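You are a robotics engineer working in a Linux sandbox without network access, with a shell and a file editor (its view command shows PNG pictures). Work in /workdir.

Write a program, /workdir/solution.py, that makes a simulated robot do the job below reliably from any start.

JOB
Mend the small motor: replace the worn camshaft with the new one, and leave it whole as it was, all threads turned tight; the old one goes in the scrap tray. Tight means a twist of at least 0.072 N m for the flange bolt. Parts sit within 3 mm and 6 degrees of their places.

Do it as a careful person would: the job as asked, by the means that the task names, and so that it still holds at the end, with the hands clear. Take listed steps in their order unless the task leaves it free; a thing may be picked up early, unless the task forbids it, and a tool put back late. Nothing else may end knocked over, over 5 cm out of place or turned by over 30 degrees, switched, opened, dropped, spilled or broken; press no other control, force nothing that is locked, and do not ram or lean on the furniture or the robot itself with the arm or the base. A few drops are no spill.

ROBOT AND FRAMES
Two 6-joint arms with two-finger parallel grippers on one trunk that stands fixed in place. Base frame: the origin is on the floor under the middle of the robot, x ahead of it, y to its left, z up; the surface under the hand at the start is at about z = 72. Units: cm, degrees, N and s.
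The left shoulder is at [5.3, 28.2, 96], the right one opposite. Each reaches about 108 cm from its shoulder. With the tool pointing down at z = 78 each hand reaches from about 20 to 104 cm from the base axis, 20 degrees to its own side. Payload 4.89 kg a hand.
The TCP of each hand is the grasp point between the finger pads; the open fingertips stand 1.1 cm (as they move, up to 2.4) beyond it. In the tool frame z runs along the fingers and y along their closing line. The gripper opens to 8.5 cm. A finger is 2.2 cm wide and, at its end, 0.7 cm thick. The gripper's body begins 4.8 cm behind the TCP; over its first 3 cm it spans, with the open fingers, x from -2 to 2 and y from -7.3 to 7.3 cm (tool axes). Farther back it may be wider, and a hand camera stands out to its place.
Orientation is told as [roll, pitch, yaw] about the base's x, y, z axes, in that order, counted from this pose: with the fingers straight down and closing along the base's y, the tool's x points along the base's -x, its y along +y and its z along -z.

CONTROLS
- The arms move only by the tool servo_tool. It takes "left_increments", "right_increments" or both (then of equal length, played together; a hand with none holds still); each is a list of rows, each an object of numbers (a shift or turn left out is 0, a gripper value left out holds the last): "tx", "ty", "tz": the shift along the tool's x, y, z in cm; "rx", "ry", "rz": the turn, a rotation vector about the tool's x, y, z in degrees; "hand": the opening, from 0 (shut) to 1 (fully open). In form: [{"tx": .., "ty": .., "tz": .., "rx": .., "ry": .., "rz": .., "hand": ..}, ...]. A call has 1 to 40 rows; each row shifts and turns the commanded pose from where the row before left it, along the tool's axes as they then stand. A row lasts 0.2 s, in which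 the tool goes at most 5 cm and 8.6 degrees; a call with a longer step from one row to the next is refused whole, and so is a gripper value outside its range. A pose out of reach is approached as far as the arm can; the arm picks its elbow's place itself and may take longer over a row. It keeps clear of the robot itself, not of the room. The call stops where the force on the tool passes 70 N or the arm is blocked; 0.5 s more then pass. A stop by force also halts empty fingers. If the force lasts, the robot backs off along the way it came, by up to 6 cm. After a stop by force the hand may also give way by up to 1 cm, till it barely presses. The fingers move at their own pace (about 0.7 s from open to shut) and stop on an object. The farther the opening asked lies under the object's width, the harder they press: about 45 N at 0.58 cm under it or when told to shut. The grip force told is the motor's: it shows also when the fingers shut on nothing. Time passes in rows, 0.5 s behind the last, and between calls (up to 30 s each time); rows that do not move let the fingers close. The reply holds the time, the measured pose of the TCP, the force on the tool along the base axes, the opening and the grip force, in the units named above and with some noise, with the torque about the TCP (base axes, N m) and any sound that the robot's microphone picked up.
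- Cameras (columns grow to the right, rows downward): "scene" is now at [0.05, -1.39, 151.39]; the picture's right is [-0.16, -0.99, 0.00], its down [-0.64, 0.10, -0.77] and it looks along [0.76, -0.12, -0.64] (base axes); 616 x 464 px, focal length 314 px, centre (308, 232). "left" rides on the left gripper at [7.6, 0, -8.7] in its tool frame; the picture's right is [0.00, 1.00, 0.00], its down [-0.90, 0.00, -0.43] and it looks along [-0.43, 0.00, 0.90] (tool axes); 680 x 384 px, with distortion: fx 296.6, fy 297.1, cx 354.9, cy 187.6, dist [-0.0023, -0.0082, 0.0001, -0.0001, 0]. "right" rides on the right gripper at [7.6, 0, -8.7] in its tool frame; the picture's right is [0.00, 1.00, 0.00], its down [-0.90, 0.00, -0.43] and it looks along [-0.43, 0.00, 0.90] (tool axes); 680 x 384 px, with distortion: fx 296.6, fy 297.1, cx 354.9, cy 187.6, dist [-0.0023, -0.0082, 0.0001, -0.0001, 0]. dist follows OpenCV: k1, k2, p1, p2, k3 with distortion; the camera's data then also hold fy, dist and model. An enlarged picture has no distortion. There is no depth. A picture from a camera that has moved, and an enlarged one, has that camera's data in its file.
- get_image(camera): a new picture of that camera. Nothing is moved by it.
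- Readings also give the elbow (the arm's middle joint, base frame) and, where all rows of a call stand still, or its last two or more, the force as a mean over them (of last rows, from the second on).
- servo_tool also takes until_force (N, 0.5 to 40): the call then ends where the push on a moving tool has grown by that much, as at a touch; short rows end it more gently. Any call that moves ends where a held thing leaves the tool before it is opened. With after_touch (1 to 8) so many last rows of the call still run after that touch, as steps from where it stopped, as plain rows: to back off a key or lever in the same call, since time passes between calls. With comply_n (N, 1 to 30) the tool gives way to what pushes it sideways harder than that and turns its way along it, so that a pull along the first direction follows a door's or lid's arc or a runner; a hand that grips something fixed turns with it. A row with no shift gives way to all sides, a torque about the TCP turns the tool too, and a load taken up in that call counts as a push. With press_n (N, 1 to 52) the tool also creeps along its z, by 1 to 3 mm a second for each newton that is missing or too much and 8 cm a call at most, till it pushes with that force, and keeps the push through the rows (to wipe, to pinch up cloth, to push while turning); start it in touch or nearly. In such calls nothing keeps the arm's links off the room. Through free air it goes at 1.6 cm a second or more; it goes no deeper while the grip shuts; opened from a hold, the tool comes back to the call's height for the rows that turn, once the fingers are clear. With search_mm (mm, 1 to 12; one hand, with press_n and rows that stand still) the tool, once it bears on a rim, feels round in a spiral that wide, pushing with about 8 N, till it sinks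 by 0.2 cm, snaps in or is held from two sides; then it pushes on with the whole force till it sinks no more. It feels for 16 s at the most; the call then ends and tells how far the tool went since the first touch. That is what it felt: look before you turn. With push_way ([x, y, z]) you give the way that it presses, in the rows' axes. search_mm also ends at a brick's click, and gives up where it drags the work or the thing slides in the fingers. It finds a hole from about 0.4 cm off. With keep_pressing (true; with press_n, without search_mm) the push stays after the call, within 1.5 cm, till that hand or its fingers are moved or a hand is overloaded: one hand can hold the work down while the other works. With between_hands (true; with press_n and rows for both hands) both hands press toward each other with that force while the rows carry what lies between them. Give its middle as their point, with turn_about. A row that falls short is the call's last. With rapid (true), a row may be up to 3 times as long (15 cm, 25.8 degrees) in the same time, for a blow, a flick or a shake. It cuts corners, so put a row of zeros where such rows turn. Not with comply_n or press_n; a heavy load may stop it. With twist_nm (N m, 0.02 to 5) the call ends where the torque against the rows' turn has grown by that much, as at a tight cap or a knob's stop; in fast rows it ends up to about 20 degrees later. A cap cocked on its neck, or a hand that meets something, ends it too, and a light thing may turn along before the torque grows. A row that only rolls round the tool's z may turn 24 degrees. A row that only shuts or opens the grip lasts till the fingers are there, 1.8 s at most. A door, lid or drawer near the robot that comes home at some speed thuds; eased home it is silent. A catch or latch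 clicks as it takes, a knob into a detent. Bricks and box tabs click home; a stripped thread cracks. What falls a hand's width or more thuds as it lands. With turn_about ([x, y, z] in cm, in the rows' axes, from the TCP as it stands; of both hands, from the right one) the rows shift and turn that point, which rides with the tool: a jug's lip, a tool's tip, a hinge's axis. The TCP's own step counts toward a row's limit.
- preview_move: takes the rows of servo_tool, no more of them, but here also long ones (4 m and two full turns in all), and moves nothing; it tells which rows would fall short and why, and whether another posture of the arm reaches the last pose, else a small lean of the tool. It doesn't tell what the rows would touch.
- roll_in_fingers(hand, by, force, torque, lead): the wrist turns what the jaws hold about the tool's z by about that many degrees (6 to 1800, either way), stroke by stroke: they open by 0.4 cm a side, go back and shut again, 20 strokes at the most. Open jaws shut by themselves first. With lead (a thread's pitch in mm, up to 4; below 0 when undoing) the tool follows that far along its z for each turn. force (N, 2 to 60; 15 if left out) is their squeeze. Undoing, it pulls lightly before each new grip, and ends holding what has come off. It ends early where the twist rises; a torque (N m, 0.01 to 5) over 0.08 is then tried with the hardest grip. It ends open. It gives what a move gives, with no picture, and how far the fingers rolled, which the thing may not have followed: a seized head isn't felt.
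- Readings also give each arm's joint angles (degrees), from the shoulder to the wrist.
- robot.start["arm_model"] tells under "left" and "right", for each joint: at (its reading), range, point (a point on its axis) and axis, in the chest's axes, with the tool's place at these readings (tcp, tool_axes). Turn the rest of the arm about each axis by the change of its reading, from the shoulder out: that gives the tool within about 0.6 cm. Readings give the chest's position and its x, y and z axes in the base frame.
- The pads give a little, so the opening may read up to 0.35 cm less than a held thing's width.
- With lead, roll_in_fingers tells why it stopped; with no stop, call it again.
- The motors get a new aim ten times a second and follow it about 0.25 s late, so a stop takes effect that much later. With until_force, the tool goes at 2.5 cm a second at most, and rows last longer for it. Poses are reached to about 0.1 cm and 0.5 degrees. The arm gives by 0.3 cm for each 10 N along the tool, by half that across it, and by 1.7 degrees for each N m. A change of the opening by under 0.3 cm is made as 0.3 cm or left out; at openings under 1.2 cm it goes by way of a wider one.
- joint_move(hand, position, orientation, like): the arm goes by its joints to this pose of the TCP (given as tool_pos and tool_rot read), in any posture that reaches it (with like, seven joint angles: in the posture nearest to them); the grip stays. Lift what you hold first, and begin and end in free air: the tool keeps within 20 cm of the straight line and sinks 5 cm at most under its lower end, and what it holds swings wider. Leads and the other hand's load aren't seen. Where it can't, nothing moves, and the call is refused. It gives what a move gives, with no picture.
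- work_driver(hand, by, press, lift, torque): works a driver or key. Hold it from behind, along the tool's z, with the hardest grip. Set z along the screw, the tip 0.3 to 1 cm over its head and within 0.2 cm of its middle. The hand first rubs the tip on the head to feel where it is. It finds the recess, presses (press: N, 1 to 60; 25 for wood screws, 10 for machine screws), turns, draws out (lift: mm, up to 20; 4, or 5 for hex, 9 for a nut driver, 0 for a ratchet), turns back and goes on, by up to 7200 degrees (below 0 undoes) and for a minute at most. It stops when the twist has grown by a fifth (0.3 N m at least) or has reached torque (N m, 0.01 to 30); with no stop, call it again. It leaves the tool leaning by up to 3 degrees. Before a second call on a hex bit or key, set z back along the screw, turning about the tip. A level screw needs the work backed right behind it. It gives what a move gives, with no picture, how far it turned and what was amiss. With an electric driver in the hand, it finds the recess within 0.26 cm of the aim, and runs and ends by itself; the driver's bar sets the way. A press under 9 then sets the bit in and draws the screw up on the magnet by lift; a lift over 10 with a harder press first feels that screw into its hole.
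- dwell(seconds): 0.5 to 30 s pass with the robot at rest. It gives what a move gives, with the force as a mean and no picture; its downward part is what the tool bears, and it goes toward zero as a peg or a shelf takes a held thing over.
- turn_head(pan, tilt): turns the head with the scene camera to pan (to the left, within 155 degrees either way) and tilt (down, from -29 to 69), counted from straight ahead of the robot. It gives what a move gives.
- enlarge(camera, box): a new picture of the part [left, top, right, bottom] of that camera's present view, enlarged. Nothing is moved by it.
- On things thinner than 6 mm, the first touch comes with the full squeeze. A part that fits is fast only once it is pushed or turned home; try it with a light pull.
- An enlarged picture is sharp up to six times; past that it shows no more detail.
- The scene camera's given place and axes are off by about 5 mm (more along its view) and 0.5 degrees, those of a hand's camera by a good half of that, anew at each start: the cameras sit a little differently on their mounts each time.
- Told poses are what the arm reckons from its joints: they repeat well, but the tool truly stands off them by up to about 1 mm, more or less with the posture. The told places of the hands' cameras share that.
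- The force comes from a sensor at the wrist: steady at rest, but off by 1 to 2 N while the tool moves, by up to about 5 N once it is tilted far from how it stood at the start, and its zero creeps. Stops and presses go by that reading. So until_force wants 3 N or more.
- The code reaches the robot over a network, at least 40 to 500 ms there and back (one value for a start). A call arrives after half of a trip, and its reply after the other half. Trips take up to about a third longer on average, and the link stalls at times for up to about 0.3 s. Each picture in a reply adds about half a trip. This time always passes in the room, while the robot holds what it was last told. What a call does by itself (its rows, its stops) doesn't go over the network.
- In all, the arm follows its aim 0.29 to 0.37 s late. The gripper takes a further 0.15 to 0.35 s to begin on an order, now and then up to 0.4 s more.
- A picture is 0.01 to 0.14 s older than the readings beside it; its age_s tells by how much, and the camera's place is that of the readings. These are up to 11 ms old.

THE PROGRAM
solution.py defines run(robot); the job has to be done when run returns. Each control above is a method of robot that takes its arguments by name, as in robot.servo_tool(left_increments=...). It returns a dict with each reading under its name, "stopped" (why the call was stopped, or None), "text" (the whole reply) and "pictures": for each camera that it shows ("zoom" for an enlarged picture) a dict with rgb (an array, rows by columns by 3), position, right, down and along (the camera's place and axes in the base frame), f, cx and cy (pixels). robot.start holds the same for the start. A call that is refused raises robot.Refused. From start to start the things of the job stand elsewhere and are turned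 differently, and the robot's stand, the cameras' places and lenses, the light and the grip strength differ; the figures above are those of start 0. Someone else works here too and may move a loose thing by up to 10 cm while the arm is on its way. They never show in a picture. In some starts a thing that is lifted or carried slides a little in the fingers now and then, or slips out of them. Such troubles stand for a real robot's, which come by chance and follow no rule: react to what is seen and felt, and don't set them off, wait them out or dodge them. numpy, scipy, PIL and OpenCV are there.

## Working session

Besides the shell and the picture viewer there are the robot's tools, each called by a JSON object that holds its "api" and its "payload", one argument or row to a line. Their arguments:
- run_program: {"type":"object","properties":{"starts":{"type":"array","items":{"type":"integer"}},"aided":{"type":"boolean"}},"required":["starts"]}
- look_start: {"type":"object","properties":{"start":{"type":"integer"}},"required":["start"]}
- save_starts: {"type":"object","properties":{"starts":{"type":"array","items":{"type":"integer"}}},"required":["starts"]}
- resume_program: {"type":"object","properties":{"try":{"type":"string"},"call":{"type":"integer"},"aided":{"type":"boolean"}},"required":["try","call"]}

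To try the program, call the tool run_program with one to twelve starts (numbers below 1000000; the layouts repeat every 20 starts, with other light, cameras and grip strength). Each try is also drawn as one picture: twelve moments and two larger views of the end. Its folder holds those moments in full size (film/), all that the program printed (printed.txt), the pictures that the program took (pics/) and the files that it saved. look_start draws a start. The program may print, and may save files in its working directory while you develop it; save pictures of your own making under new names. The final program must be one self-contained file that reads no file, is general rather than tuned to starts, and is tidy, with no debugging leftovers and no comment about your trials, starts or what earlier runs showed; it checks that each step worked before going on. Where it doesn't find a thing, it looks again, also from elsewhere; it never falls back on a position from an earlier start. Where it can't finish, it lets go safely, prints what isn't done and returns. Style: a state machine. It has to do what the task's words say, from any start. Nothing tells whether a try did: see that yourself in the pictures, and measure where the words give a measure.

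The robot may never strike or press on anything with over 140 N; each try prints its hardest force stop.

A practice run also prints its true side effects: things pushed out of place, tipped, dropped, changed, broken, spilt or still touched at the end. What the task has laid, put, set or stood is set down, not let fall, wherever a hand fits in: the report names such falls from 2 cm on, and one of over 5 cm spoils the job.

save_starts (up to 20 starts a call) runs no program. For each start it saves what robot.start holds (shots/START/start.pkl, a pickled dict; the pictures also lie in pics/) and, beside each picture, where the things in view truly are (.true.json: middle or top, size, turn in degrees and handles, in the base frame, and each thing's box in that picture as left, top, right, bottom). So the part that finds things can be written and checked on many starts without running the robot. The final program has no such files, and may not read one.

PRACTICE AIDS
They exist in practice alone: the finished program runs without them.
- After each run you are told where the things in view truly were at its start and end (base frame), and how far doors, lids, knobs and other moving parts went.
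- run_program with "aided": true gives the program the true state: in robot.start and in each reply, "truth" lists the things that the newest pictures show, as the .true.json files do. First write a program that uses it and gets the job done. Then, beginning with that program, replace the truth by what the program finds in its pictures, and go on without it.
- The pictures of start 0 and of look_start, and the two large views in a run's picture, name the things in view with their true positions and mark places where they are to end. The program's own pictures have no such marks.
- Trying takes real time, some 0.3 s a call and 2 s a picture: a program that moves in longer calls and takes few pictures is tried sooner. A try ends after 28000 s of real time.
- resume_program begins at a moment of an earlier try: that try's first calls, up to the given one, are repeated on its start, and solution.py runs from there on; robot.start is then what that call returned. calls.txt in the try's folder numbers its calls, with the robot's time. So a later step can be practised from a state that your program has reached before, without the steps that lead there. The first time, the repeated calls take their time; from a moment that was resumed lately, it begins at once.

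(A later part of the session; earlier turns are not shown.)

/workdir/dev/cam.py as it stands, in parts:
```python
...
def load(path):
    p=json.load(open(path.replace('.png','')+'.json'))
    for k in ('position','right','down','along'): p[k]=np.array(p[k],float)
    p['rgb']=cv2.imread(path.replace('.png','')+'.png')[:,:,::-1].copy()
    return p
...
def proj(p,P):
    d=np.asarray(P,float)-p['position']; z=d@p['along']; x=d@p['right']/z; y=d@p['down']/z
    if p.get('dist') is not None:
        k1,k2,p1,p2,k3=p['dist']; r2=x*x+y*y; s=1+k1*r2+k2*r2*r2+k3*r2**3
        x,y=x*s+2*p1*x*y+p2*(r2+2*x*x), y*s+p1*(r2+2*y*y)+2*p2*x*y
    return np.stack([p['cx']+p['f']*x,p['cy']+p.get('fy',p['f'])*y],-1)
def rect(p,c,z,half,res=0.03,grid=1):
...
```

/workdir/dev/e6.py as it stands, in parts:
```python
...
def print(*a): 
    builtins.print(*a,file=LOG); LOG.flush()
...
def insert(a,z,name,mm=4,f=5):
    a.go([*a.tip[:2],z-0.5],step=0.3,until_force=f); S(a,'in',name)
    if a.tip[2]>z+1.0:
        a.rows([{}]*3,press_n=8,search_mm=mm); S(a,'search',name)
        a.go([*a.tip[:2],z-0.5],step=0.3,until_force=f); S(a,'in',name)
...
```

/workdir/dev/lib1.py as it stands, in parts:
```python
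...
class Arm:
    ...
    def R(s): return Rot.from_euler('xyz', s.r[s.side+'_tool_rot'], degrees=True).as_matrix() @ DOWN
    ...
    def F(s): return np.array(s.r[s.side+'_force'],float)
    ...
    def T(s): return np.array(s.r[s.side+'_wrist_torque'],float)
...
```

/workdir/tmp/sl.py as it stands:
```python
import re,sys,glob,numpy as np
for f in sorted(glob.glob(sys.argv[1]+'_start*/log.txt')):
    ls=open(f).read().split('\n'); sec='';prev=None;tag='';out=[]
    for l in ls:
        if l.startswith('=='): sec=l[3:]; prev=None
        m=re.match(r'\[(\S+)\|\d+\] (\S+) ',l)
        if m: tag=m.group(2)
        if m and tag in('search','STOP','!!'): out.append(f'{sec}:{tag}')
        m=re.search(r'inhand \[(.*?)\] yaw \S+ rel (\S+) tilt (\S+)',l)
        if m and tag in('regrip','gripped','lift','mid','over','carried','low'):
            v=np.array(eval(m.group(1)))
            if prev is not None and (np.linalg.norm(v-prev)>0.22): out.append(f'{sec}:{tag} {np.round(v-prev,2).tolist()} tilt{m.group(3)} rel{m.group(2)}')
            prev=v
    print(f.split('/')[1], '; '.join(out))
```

View /workdir/tmp/m1.png

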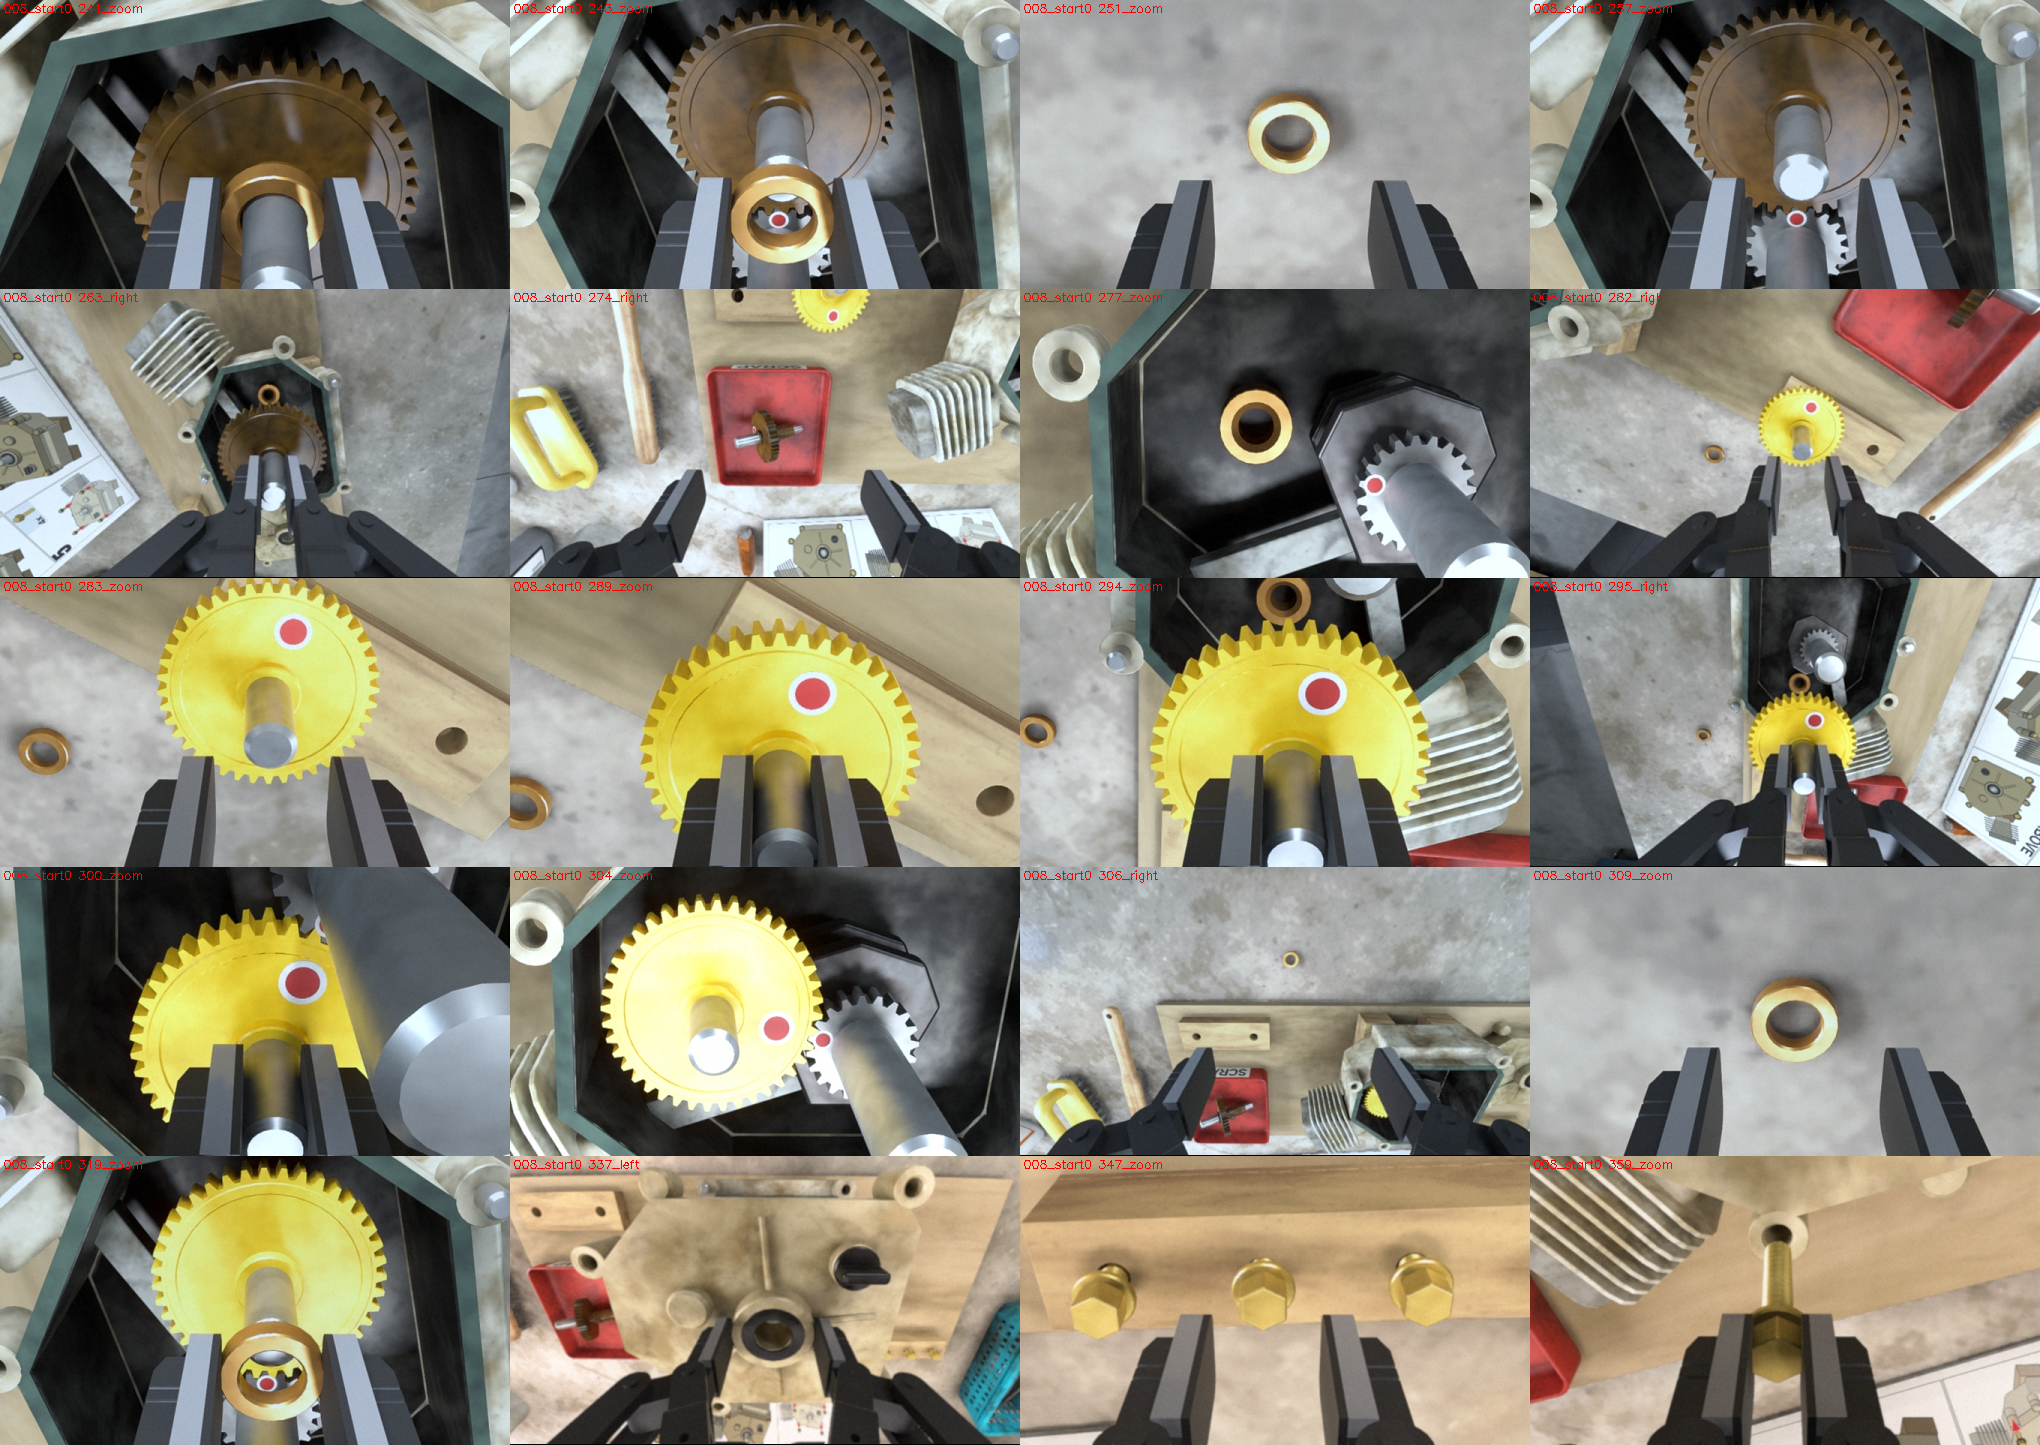

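View /workdir/tmp/m2.png

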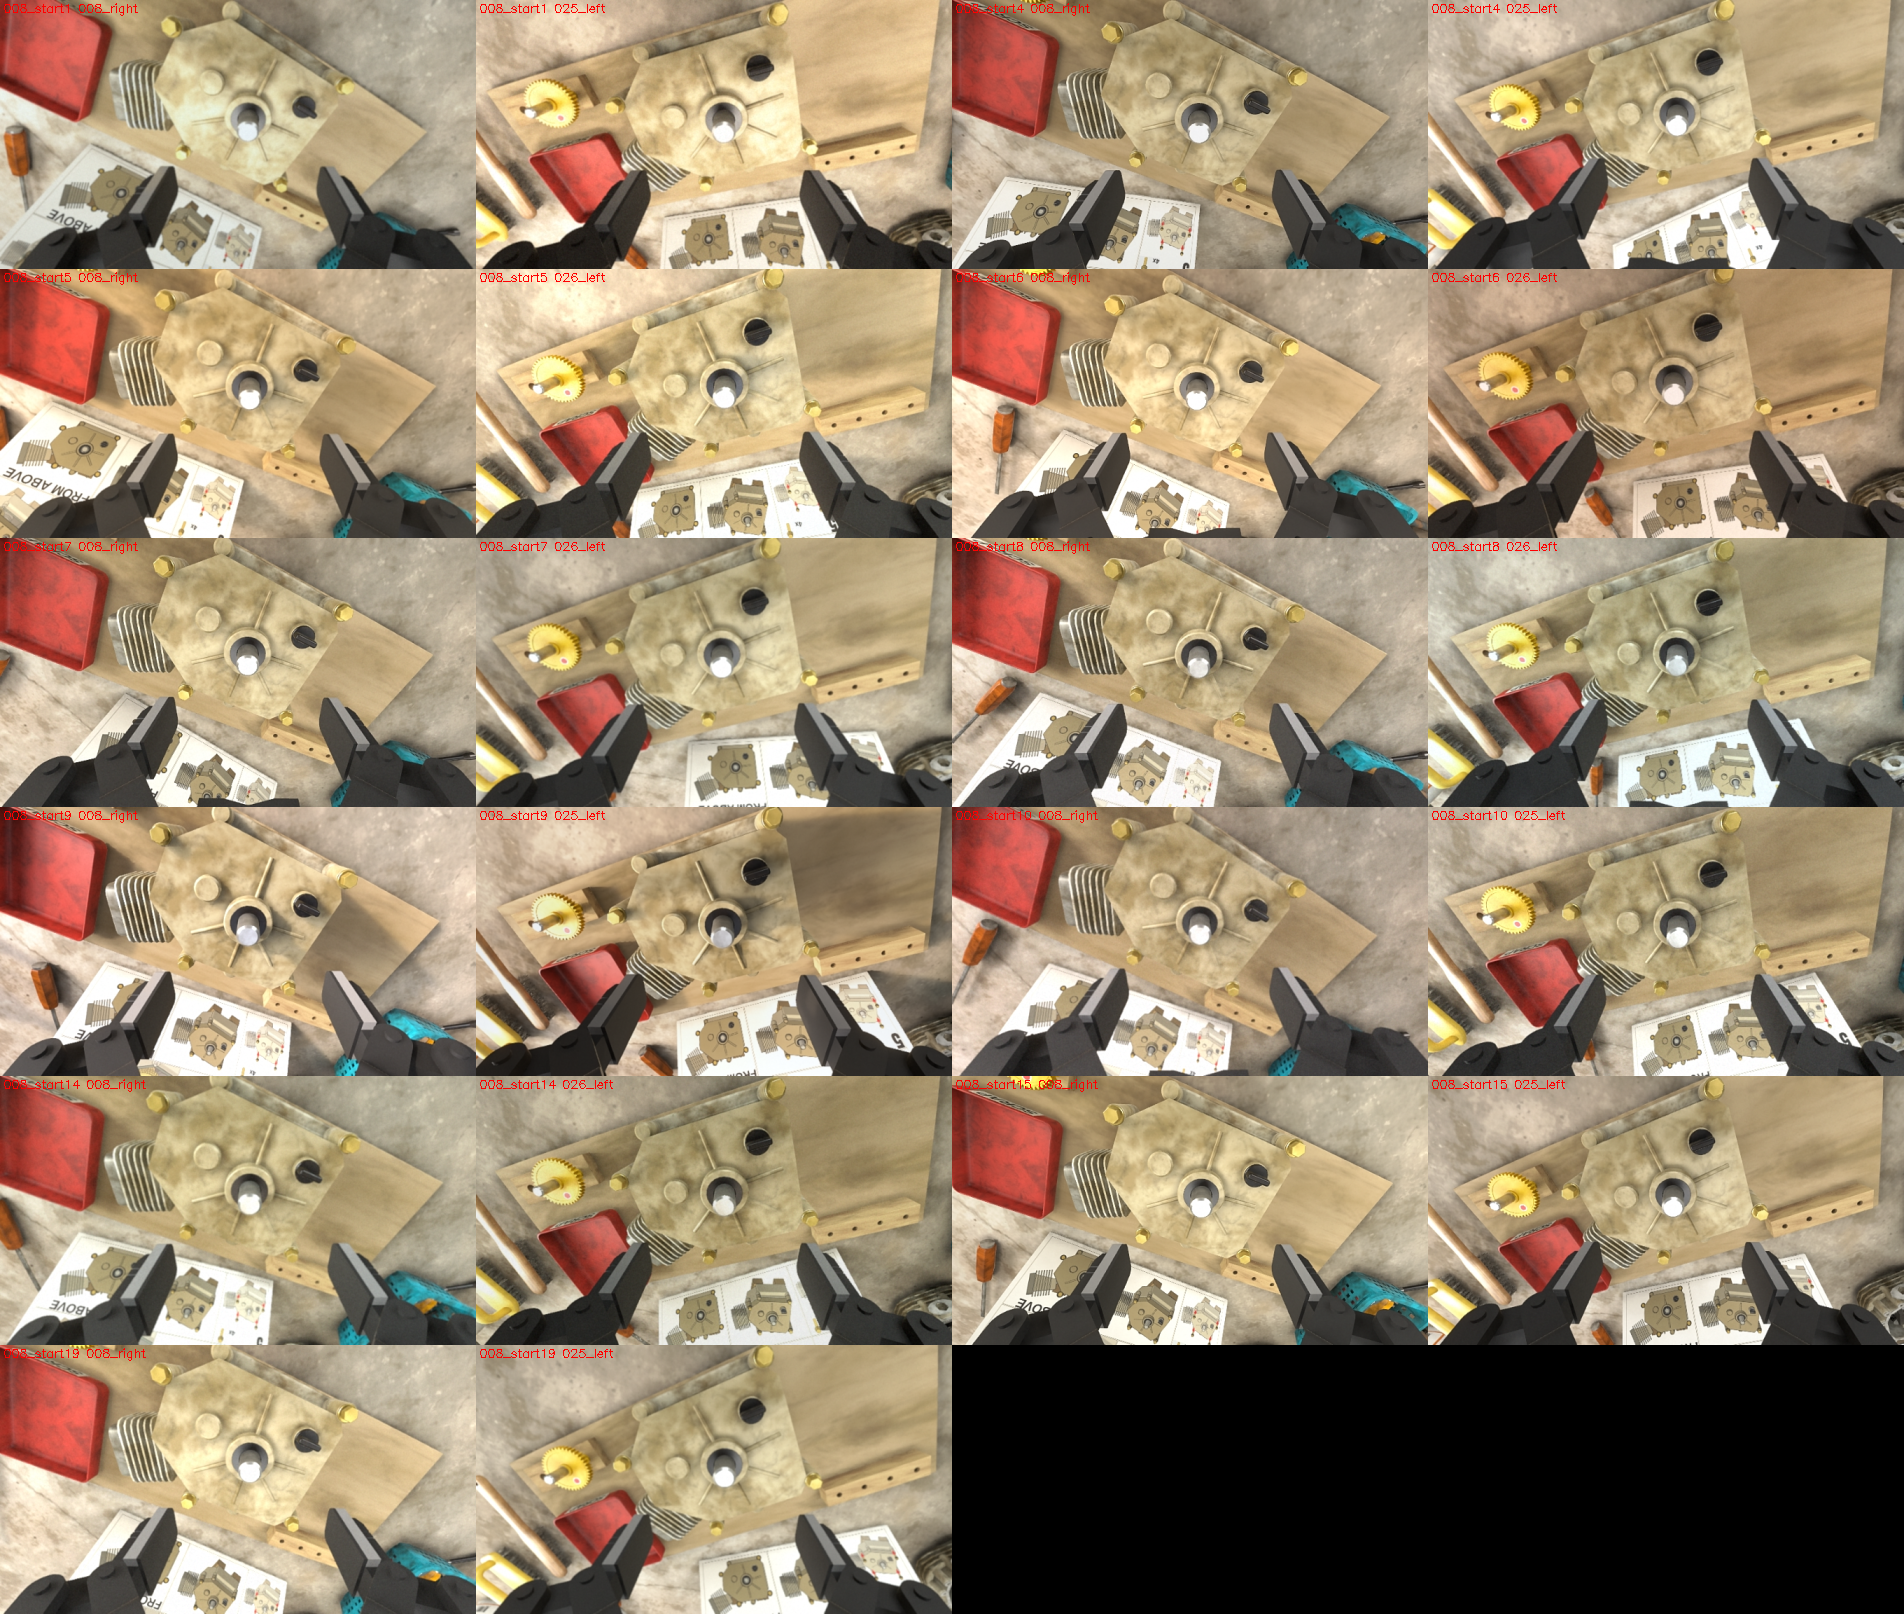

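```bash
cd /workdir && cat runs/008_start0/pics/077_zoom.json; echo; cat runs/008_start0/pics/078_left.json; echo; cat runs/008_start0/pics/003_zoom.json; echo; python3 tmp/sl.py runs/008 | cut -c1-220 | head -30; cat > tmp/a.py <<'E'
import sys,pickle,glob; sys.path.insert(0,'dev')
from cam import *
from scipy.spatial.transform import Rotation as Rot
DOWN=np.diag([-1.,1,-1])
for s in range(0,20,2):
    d=pickle.load(open(f'shots/{s}/start.pkl','rb'))
    for h in ('left','right'):
        p=d['pictures'][h]; R=Rot.from_euler('xyz',d[h+'_tool_rot'],degrees=True).as_matrix()@DOWN
        print(s,h,np.round(R.T@(np.array(p['position'])-d[h+'_tool_pos']),2),np.round(R.T@p['along'],3),p['f'],p['fy'],p['cx'],p['cy'],p['dist'])
# convention check
for s in (0,1,4,7,9):
    fs=sorted(glob.glob(f'runs/008_start{s}/pics/*.png'))
    for a,b in zip(fs,fs[1:]):
        if 'zoom' in a and ('right' in b) and int(b.split('/')[-1][:3])==int(a.split('/')[-1][:3])+1:
            z,f=load(a),load(b)
            if np.linalg.norm(z['position']-f['position'])>0.1: continue
            H,W=z['rgb'].shape[:2]; U,V=np.meshgrid(np.arange(W)+.5,np.arange(H)+.5)
            P=z['position']+15*(z['along']+z['right']*((U-z['cx'])/z['f'])[...,None]+z['down']*((V-z['cy'])/z.get('fy',z['f']))[...,None])
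            uv=proj(f,P).astype(np.float32)-.5
            A=cv2.remap(f['rgb'],uv[...,0],uv[...,1],cv2.INTER_CUBIC).mean(2).astype(np.float32); B=cv2.GaussianBlur(z['rgb'].mean(2).astype(np.float32),(0,0),2.5)
            w=np.eye(2,3,dtype=np.float32); cc,w=cv2.findTransformECC(B,A,w,cv2.MOTION_AFFINE)
            print(a,round(cc,3),np.round(w@[W/2,H/2,1]-[W/2,H/2],2),np.round(w[:,:2].ravel(),4))
E
python3 tmp/a.py
```

```text
{"position": [89.63, 32.57, 92.91], "right": [-0.0488, 0.9988, 0.0036], "down": [0.8899, 0.0418, 0.4541], "along": [0.4534, 0.0253, -0.891], "f": 761.8, "cx": 339.6, "cy": 147.7, "age_s": 0.042}
{"position": [89.63, 32.57, 92.91], "right": [-0.0488, 0.9988, 0.0036], "down": [0.8899, 0.0418, 0.4541], "along": [0.4534, 0.0253, -0.891], "f": 296.6, "cx": 354.9, "cy": 187.6, "fy": 297.1, "dist": [-0.0023, -0.0082, 0.0001, -0.0001, 0], "model": "radial", "age_s": 0.039}
{"position": [0.05, -1.39, 151.39], "right": [-0.1594, -0.9872, 0.0], "down": [-0.6356, 0.1026, -0.7652], "along": [0.7554, -0.122, -0.6438], "f": 1916.9, "cx": 668.2, "cy": 238.1, "age_s": 0.022}
008_start0 out B:search
008_start1 
008_start10 collar on:lift [-0.01, 0.0, 21.07] tilt0 rel-160
008_start14 out B:mid [-0.05, 0.01, 0.38] tilt5 rel-180
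008_start15 out B:over [-0.05, 0.07, 0.26] tilt0 rel-180; cover:!!; cover:low [0.05, 0.04, 3.29] tilt0 rel-90
008_start19 collar on:lift [0.09, -0.08, 21.04] tilt0 rel-173
008_start4 out A:over [-0.02, -0.01, 0.24] tilt0 rel-179
008_start5 collar on:lift [0.01, -0.06, 21.06] tilt0 rel-175
008_start6 out A:!!
008_start7 
008_start8 out B:over [0.05, -0.04, 0.25] tilt0 rel-180; cover:!!; cover:carried [0.38, 0.4, 19.77] tilt0 rel-86
008_start9 
0 left [ 7.58 -0.01 -8.59] [-0.43  -0.001  0.903] 296.6 297.1 354.9 187.6 [-0.0023 -0.0082  0.0001 -0.0001  0.    ]
0 right [ 7.53  0.06 -8.75] [-0.431 -0.001  0.902] 296.6 297.1 354.9 187.6 [-0.0023 -0.0082  0.0001 -0.0001  0.    ]
2 left [ 7.6  -0.02 -8.55] [-0.431 -0.002  0.902] 296.6 297.1 354.9 187.6 [-0.0023 -0.0082  0.0001 -0.0001  0.    ]
2 right [ 7.52  0.06 -8.78] [-0.431 -0.002  0.902] 296.6 297.1 354.9 187.6 [-0.0023 -0.0082  0.0001 -0.0001  0.    ]
4 left [ 7.6  -0.   -8.59] [-0.431  0.     0.902] 296.6 297.1 354.9 187.6 [-0.0023 -0.0082  0.0001 -0.0001  0.    ]
4 right [ 7.53  0.07 -8.79] [-0.431  0.001  0.903] 296.6 297.1 354.9 187.6 [-0.0023 -0.0082  0.0001 -0.0001  0.    ]
6 left [ 7.62  0.03 -8.61] [-0.43  -0.001  0.903] 296.6 297.1 354.9 187.6 [-0.0023 -0.0082  0.0001 -0.0001  0.    ]
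6 right [ 7.44  0.07 -8.59] [-0.43  -0.     0.903] 296.6 297.1 354.9 187.6 [-0.0023 -0.0082  0.0001 -0.0001  0.    ]
8 left [ 7.59 -0.03 -8.57] [-0.429  0.     0.903] 296.6 297.1 354.9 187.6 [-0.0023 -0.0082  0.0001 -0.0001  0.    ]
8 right [ 7.49  0.05 -8.76] [-0.429  0.     0.903] 296.6 297.1 354.9 187.6 [-0.0023 -0.0082  0.0001 -0.0001  0.    ]
10 left [ 7.61 -0.02 -8.59] [-0.431 -0.     0.902] 296.6 297.1 354.9 187.6 [-0.0023 -0.0082  0.0001 -0.0001  0.    ]
10 right [ 7.5   0.04 -8.73] [-0.43   0.001  0.903] 296.6 297.1 354.9 187.6 [-0.0023 -0.0082  0.0001 -0.0001  0.    ]
12 left [ 7.59 -0.03 -8.55] [-0.431  0.002  0.902] 296.6 297.1 354.9 187.6 [-0.0023 -0.0082  0.0001 -0.0001  0.    ]
12 right [ 7.49  0.06 -8.76] [-0.43   0.001  0.903] 296.6 297.1 354.9 187.6 [-0.0023 -0.0082  0.0001 -0.0001  0.    ]
14 left [ 7.58 -0.01 -8.55] [-0.43   0.     0.903] 296.6 297.1 354.9 187.6 [-0.0023 -0.0082  0.0001 -0.0001  0.    ]
14 right [ 7.53  0.08 -8.74] [-0.429  0.001  0.903] 296.6 297.1 354.9 187.6 [-0.0023 -0.0082  0.0001 -0.0001  0.    ]
16 left [ 7.58 -0.01 -8.59] [-0.431 -0.     0.902] 296.6 297.1 354.9 187.6 [-0.0023 -0.0082  0.0001 -0.0001  0.    ]
16 right [ 7.51  0.07 -8.78] [-0.43   0.001  0.903] 296.6 297.1 354.9 187.6 [-0.0023 -0.0082  0.0001 -0.0001  0.    ]
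18 left [ 7.58 -0.02 -8.57] [-0.429 -0.     0.903] 296.6 297.1 354.9 187.6 [-0.0023 -0.0082  0.0001 -0.0001  0.    ]
18 right [ 7.52  0.08 -8.75] [-0.43   0.     0.903] 296.6 297.1 354.9 187.6 [-0.0023 -0.0082  0.0001 -0.0001  0.    ]
runs/008_start0/pics/237_zoom.png 0.992 [-0.02  0.33] [ 1.0004e+00  7.0000e-04 -5.0000e-04  9.9970e-01]
runs/008_start0/pics/294_zoom.png 0.989 [0.14 0.09] [1.0002e+00 5.0000e-04 9.0000e-04 1.0004e+00]
runs/008_start1/pics/235_zoom.png 0.994 [-0.3   0.55] [ 1.0001e+00  1.3000e-03 -8.0000e-04  9.9870e-01]
runs/008_start1/pics/292_zoom.png 0.994 [ 0.06 -0.63] [9.9970e-01 1.0000e-04 1.0000e-03 1.0004e+00]
runs/008_start4/pics/238_zoom.png 0.987 [-0.14 -0.24] [ 1.0002e+00  1.8000e-03 -6.0000e-04  1.0006e+00]
runs/008_start4/pics/294_zoom.png 0.98 [-0.12  0.02] [ 1.0005e+00 -0.0000e+00  4.0000e-04  1.0014e+00]
runs/008_start7/pics/239_zoom.png 0.988 [0.12 0.09] [ 1.0002e+00  2.0000e-04 -1.0000e-04  9.9870e-01]
runs/008_start7/pics/293_zoom.png 0.98 [0.17 0.41] [1.0011e+00 4.0000e-04 5.0000e-04 1.0022e+00]
runs/008_start9/pics/226_zoom.png 0.993 [0.15 0.07] [1.000e+00 2.000e-04 1.000e-03 9.985e-01]
runs/008_start9/pics/288_zoom.png 0.988 [ 0.05 -0.06] [1.0004e+00 5.0000e-04 6.0000e-04 1.0008e+00]
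```

```bash
cd /workdir && sed -n 5,12p runs/008_start0/calls.txt | cut -c1-200; cat > tmp/a.py <<'E'
import sys,pickle,glob,re; sys.path.insert(0,'dev')
from cam import *
from scipy.spatial.transform import Rotation as Rot
DOWN=np.diag([-1.,1,-1])
rv=lambda v: Rot.from_rotvec(v,degrees=True).as_matrix()
SH={0:(0,0),14:(0,0),1:(-10,5),10:(-10,5),15:(-5,-5),19:(-10,-5)}
for s in (0,1,4,19):
    o=np.r_[SH.get(s,(-5,0)),0]
    L=[l for l in open(f'runs/008_start{s}/log.txt') if ' calib ' in l]+[l for l in open(f'runs/008_start{s}/log.txt') if ' over l ' in l][:4]
    fs=sorted(glob.glob(f'runs/008_start{s}/pics/*_right.json'))[1:4]+sorted(glob.glob(f'runs/008_start{s}/pics/*_left.json'))[1:6]
    for l,f in zip(L,fs):
        m=re.search(r'tip\[(.*?)\] lean\[(.*?)\] y(\S+)',l); tip=np.array(m[1].split(),float)+o; R=rv([*map(float,m[2].split()),0])@rv([0,0,float(m[3])])@DOWN
        p=json.load(open(f)); pos=tip-2.4*R[:,2]
        d=np.array(p['position'])-pos
        print(s,f[-12:-5],np.round(R.T@d,2),'world diff',np.round(d-R@[7.6,0,-8.7],2),np.round(R.T@p['along'],3),np.round(R.T@p['right'],3))
E
python3 tmp/a.py
```

```text
5 7.7 s servo_tool
6 8.9 s servo_tool
7 9.2 s get_image
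8 11.8 s servo_tool
9 12.2 s get_image
10 15.7 s servo_tool
11 16.1 s get_image
12 18.2 s servo_tool
0 8_right [ 7.51  0.08 -8.78] world diff [0.04 0.11 0.09] [-0.431 -0.001  0.902] [-0.001  1.     0.   ]
0 0_right [ 7.52  0.07 -8.73] world diff [-0.11  0.01  0.03] [-0.431 -0.001  0.902] [-0.002  1.     0.   ]
0 3_right [ 7.52  0.04 -8.73] world diff [ 0.04 -0.07  0.03] [-0.431  0.001  0.903] [-0.     1.    -0.001]
0 26_left [ 7.59 -0.   -8.58] world diff [ 0.01 -0.01 -0.12] [-0.432 -0.001  0.902] [-0.002  1.     0.   ]
0 28_left [ 7.58  0.03 -8.57] world diff [-0.03  0.02 -0.13] [-0.43  -0.002  0.903] [-0.003  1.     0.001]
0 31_left [ 7.62 -0.   -8.57] world diff [ 0.01  0.02 -0.13] [-0.431 -0.     0.902] [-0.  1.  0.]
0 78_left [ 7.58  0.01 -8.6 ] world diff [ 0.02  0.01 -0.1 ] [-0.43  -0.001  0.903] [-0.002  1.     0.   ]
0 21_left [ 7.56 -0.04 -8.6 ] world diff [ 0.04 -0.04 -0.1 ] [-0.431 -0.     0.903] [-0.001  1.    -0.   ]
1 8_right [ 7.51  0.1  -8.74] world diff [0.03 0.13 0.04] [-0.43  -0.     0.903] [-0.001  1.    -0.   ]
1 0_right [ 7.49  0.1  -8.74] world diff [-0.15 -0.01  0.04] [-0.431 -0.001  0.902] [-0.001  1.     0.001]
1 3_right [ 7.54  0.07 -8.76] world diff [ 0.08 -0.05  0.06] [-0.43   0.     0.903] [0.001 1.    0.   ]
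1 25_left [ 7.59 -0.   -8.56] world diff [ 0.01 -0.   -0.14] [-0.43  -0.     0.903] [0. 1. 0.]
1 28_left [ 7.58 -0.02 -8.59] world diff [ 0.02  0.02 -0.11] [-0.431  0.     0.903] [0. 1. 0.]
1 30_left [ 7.56 -0.01 -8.59] world diff [-0.03 -0.03 -0.11] [-0.43   0.     0.903] [ 0.  1. -0.]
1 80_left [ 7.6  -0.01 -8.55] world diff [-0.   -0.01 -0.15] [-0.43   0.     0.903] [-0.  1. -0.]
1 20_left [ 7.54 -0.05 -8.59] world diff [ 0.06 -0.04 -0.11] [-0.429  0.     0.903] [-0.  1. -0.]
4 8_right [ 7.53  0.08 -8.77] world diff [0.03 0.1  0.07] [-0.43   0.     0.903] [0.001 1.    0.001]
4 0_right [ 7.53  0.04 -8.75] world diff [-0.08  0.02  0.05] [-0.43   0.     0.903] [0.001 1.    0.   ]
4 3_right [ 7.52  0.08 -8.76] world diff [ 0.09 -0.07  0.06] [-0.43   0.001  0.903] [ 0.001  1.    -0.001]
4 25_left [ 7.59 -0.03 -8.58] world diff [-0.   -0.03 -0.12] [-0.43   0.     0.903] [-0.  1. -0.]
4 28_left [ 7.63 -0.03 -8.61] world diff [ 0.03 -0.03 -0.09] [-0.431  0.     0.902] [ 0.001  1.    -0.   ]
4 30_left [ 7.54  0.01 -8.58] world diff [-0.03 -0.05 -0.12] [-0.429  0.001  0.903] [0.002 1.    0.   ]
4 81_left [ 7.55 -0.06 -8.56] world diff [ 0.05 -0.06 -0.14] [-0.43   0.001  0.903] [ 0.001  1.    -0.001]
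4 26_left [ 7.58 -0.03 -8.6 ] world diff [ 0.02 -0.03 -0.1 ] [-0.43   0.001  0.903] [ 0.002  1.    -0.001]
19 8_right [ 7.52  0.03 -8.74] world diff [0.06 0.06 0.04] [-0.43   0.     0.903] [-0.     1.    -0.001]
19 0_right [ 7.54  0.08 -8.76] world diff [-0.1  -0.01  0.06] [-0.43   0.     0.903] [-0.001  1.    -0.001]
19 3_right [ 7.5   0.05 -8.75] world diff [ 0.06 -0.09  0.05] [-0.432  0.001  0.902] [ 0.001  1.    -0.   ]
19 25_left [ 7.6  -0.   -8.61] world diff [-0.   -0.   -0.09] [-0.431 -0.     0.902] [-0.  1.  0.]
19 28_left [ 7.59 -0.01 -8.6 ] world diff [ 0.01  0.01 -0.1 ] [-0.43   0.     0.903] [0. 1. 0.]
19 30_left [ 7.6  -0.02 -8.6 ] world diff [-0.01  0.01 -0.1 ] [-0.431  0.001  0.902] [ 0.     1.    -0.001]
19 81_left [ 7.58  0.04 -8.6 ] world diff [ 0.02  0.04 -0.1 ] [-0.43  -0.     0.903] [0.001 1.    0.001]
19 23_left [ 7.56 -0.02 -8.59] world diff [ 0.04 -0.02 -0.11] [-0.43  -0.001  0.903] [0.    1.    0.002]
```

```bash
cd /workdir && cat > dev/sift.py <<'E'
# dev only: model-free hand camera offsets per run
import sys,glob,pickle; sys.path.insert(0,'dev')
from cam import *
from scipy.optimize import least_squares
from scipy.spatial.transform import Rotation as Rot
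def corr(p,x):
    A=np.array([p['right'],p['down'],p['along']]); q=dict(p); q['position']=p['position']+x[:3]@A
    q['right'],q['down'],q['along']=Rot.from_rotvec(x[3:6],degrees=True).as_matrix()@A; return q
if __name__=='__main__':
  out={}
  sf=cv2.SIFT_create(contrastThreshold=0.01)
  for s in (0,1,4,5,6,7,8,9,10,14,15,19):
    for h in ('left','right'):
        fs=sorted(glob.glob(f'runs/008_start{s}/pics/*_{h}.png'))[1:5]; ps=[load(f) for f in fs]; F=[]
        for p in ps:
            k,d=sf.detectAndCompute(cv2.cvtColor(p['rgb'],cv2.COLOR_RGB2GRAY),None)
            uv=np.array([a.pt for a in k])+0.25
            n=cv2.undistortPoints(uv[:,None],np.array([[p['f'],0,p['cx']],[0,p['fy'],p['cy']],[0,0,1]]),np.array(p['dist']))[:,0]
            F.append((np.c_[n,np.ones(len(n))],d))
        M=[]
        for i in range(len(ps)):
            for j in range(i):
                m=[a for a,b in cv2.BFMatcher().knnMatch(F[i][1],F[j][1],2) if a.distance<0.8*b.distance]
                M.append([i,j,F[i][0][[a.queryIdx for a in m]],F[j][0][[a.trainIdx for a in m]]])
        def rs(x):
            r=[]
            for i,j,a,b in M:
                p,q=corr(ps[i],x),corr(ps[j],x); a=a@[p['right'],p['down'],p['along']]; b=b@[q['right'],q['down'],q['along']]
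                n=np.cross(q['position']-p['position'],a); n/=np.linalg.norm(n,axis=1)[:,None]; r.append(300*(n*b).sum(1)/np.linalg.norm(b,axis=1))
            return r
        x=np.zeros(6)
        for sc in (5,2,1,0.5):
            x=least_squares(lambda x:np.r_[np.concatenate(rs(x)),x*0.5/0.3*0.5],x,loss='cauchy',f_scale=sc).x
        r=np.concatenate(rs(x)); print(s,h,np.round(x,2),(abs(r)<1).sum(),len(r)); out[s,h]=x
  pickle.dump(out,open('tmp/sift.pkl','wb'))
E
python3 dev/sift.py
```

```text
0 left [-0.25  0.14 -1.27 -0.97 -1.24  1.97] 201 798
0 right [-0.48 -0.23 -0.1  -0.   -0.07  0.14] 460 1139
1 left [ 0.09  0.55  0.3  -0.4   0.35 -1.03] 194 811
1 right [ 0.06 -0.38 -0.16 -0.02  0.29  0.08] 326 972
4 left [-0.    0.61 -1.21  0.18  0.39 -0.01] 416 955
4 right [ 0.07 -0.36  0.45 -0.16  0.13 -0.17] 582 1133
5 left [ 0.01  0.16  0.44 -0.16  0.16 -0.14] 302 944
5 right [ -0.02   5.27 -11.53   0.02   0.21  -0.02] 632 1305
6 left [ 0.11  0.36  0.03  0.1  -0.29  0.39] 303 795
6 right [ 0.1  -0.58 -0.1  -0.13 -0.13 -0.05] 646 1239
7 left [ 0.11 -1.52  3.09  0.13 -0.46 -0.03] 308 827
7 right [-0.11  0.03  0.25 -0.25 -0.1   0.39] 432 1058
8 left [-0.04 -0.21  0.24  0.21  0.15 -0.17] 282 879
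8 right [ 0.09 -0.16 -0.08  0.06  0.09 -0.17] 376 1030
9 left [ 0.25  0.47 -0.51 -0.27  0.29  0.33] 501 1018
9 right [ 0.01 -1.    2.27  0.18  0.26 -0.05] 634 1230
10 left [-0.15  0.04 -0.02  0.13 -0.14 -0.02] 272 912
10 right [-0.01  0.02 -0.05 -0.   -0.11 -0.26] 324 1051
14 left [ 0.14  0.65 -0.15 -0.05  0.55 -0.53] 277 932
14 right [-0.24 -0.36  1.14 -0.15  0.11 -0.28] 427 1029
15 left [ 0.18 -1.3   1.9   0.22 -0.28  0.17] 416 851
15 right [-0.13 -0.09 -0.79  0.23  0.02  0.17] 627 1200
19 left [ 0.07 -0.23 -0.15 -0.11  0.21 -0.06] 421 834
19 right [-0.15  0.06  0.18  0.38  0.27  0.06] 399 1124
```

```bash
cd /workdir && cat > tmp/a.py <<'E'
import sys,pickle,glob,re; sys.path.insert(0,'dev')
from sift import *
X=pickle.load(open('tmp/sift.pkl','rb'))
fs=sorted(glob.glob('runs/008_start8/pics/*_right.png'))[1:4]
ims=[rect(corr(load(f),X[8,'right']),(75.3,5),87.6,11.5,0.025,1) for f in fs[:2]]
cv2.imwrite('tmp/m1.png',np.hstack(ims))
E
python3 tmp/a.py
```

```text
(no output)
```

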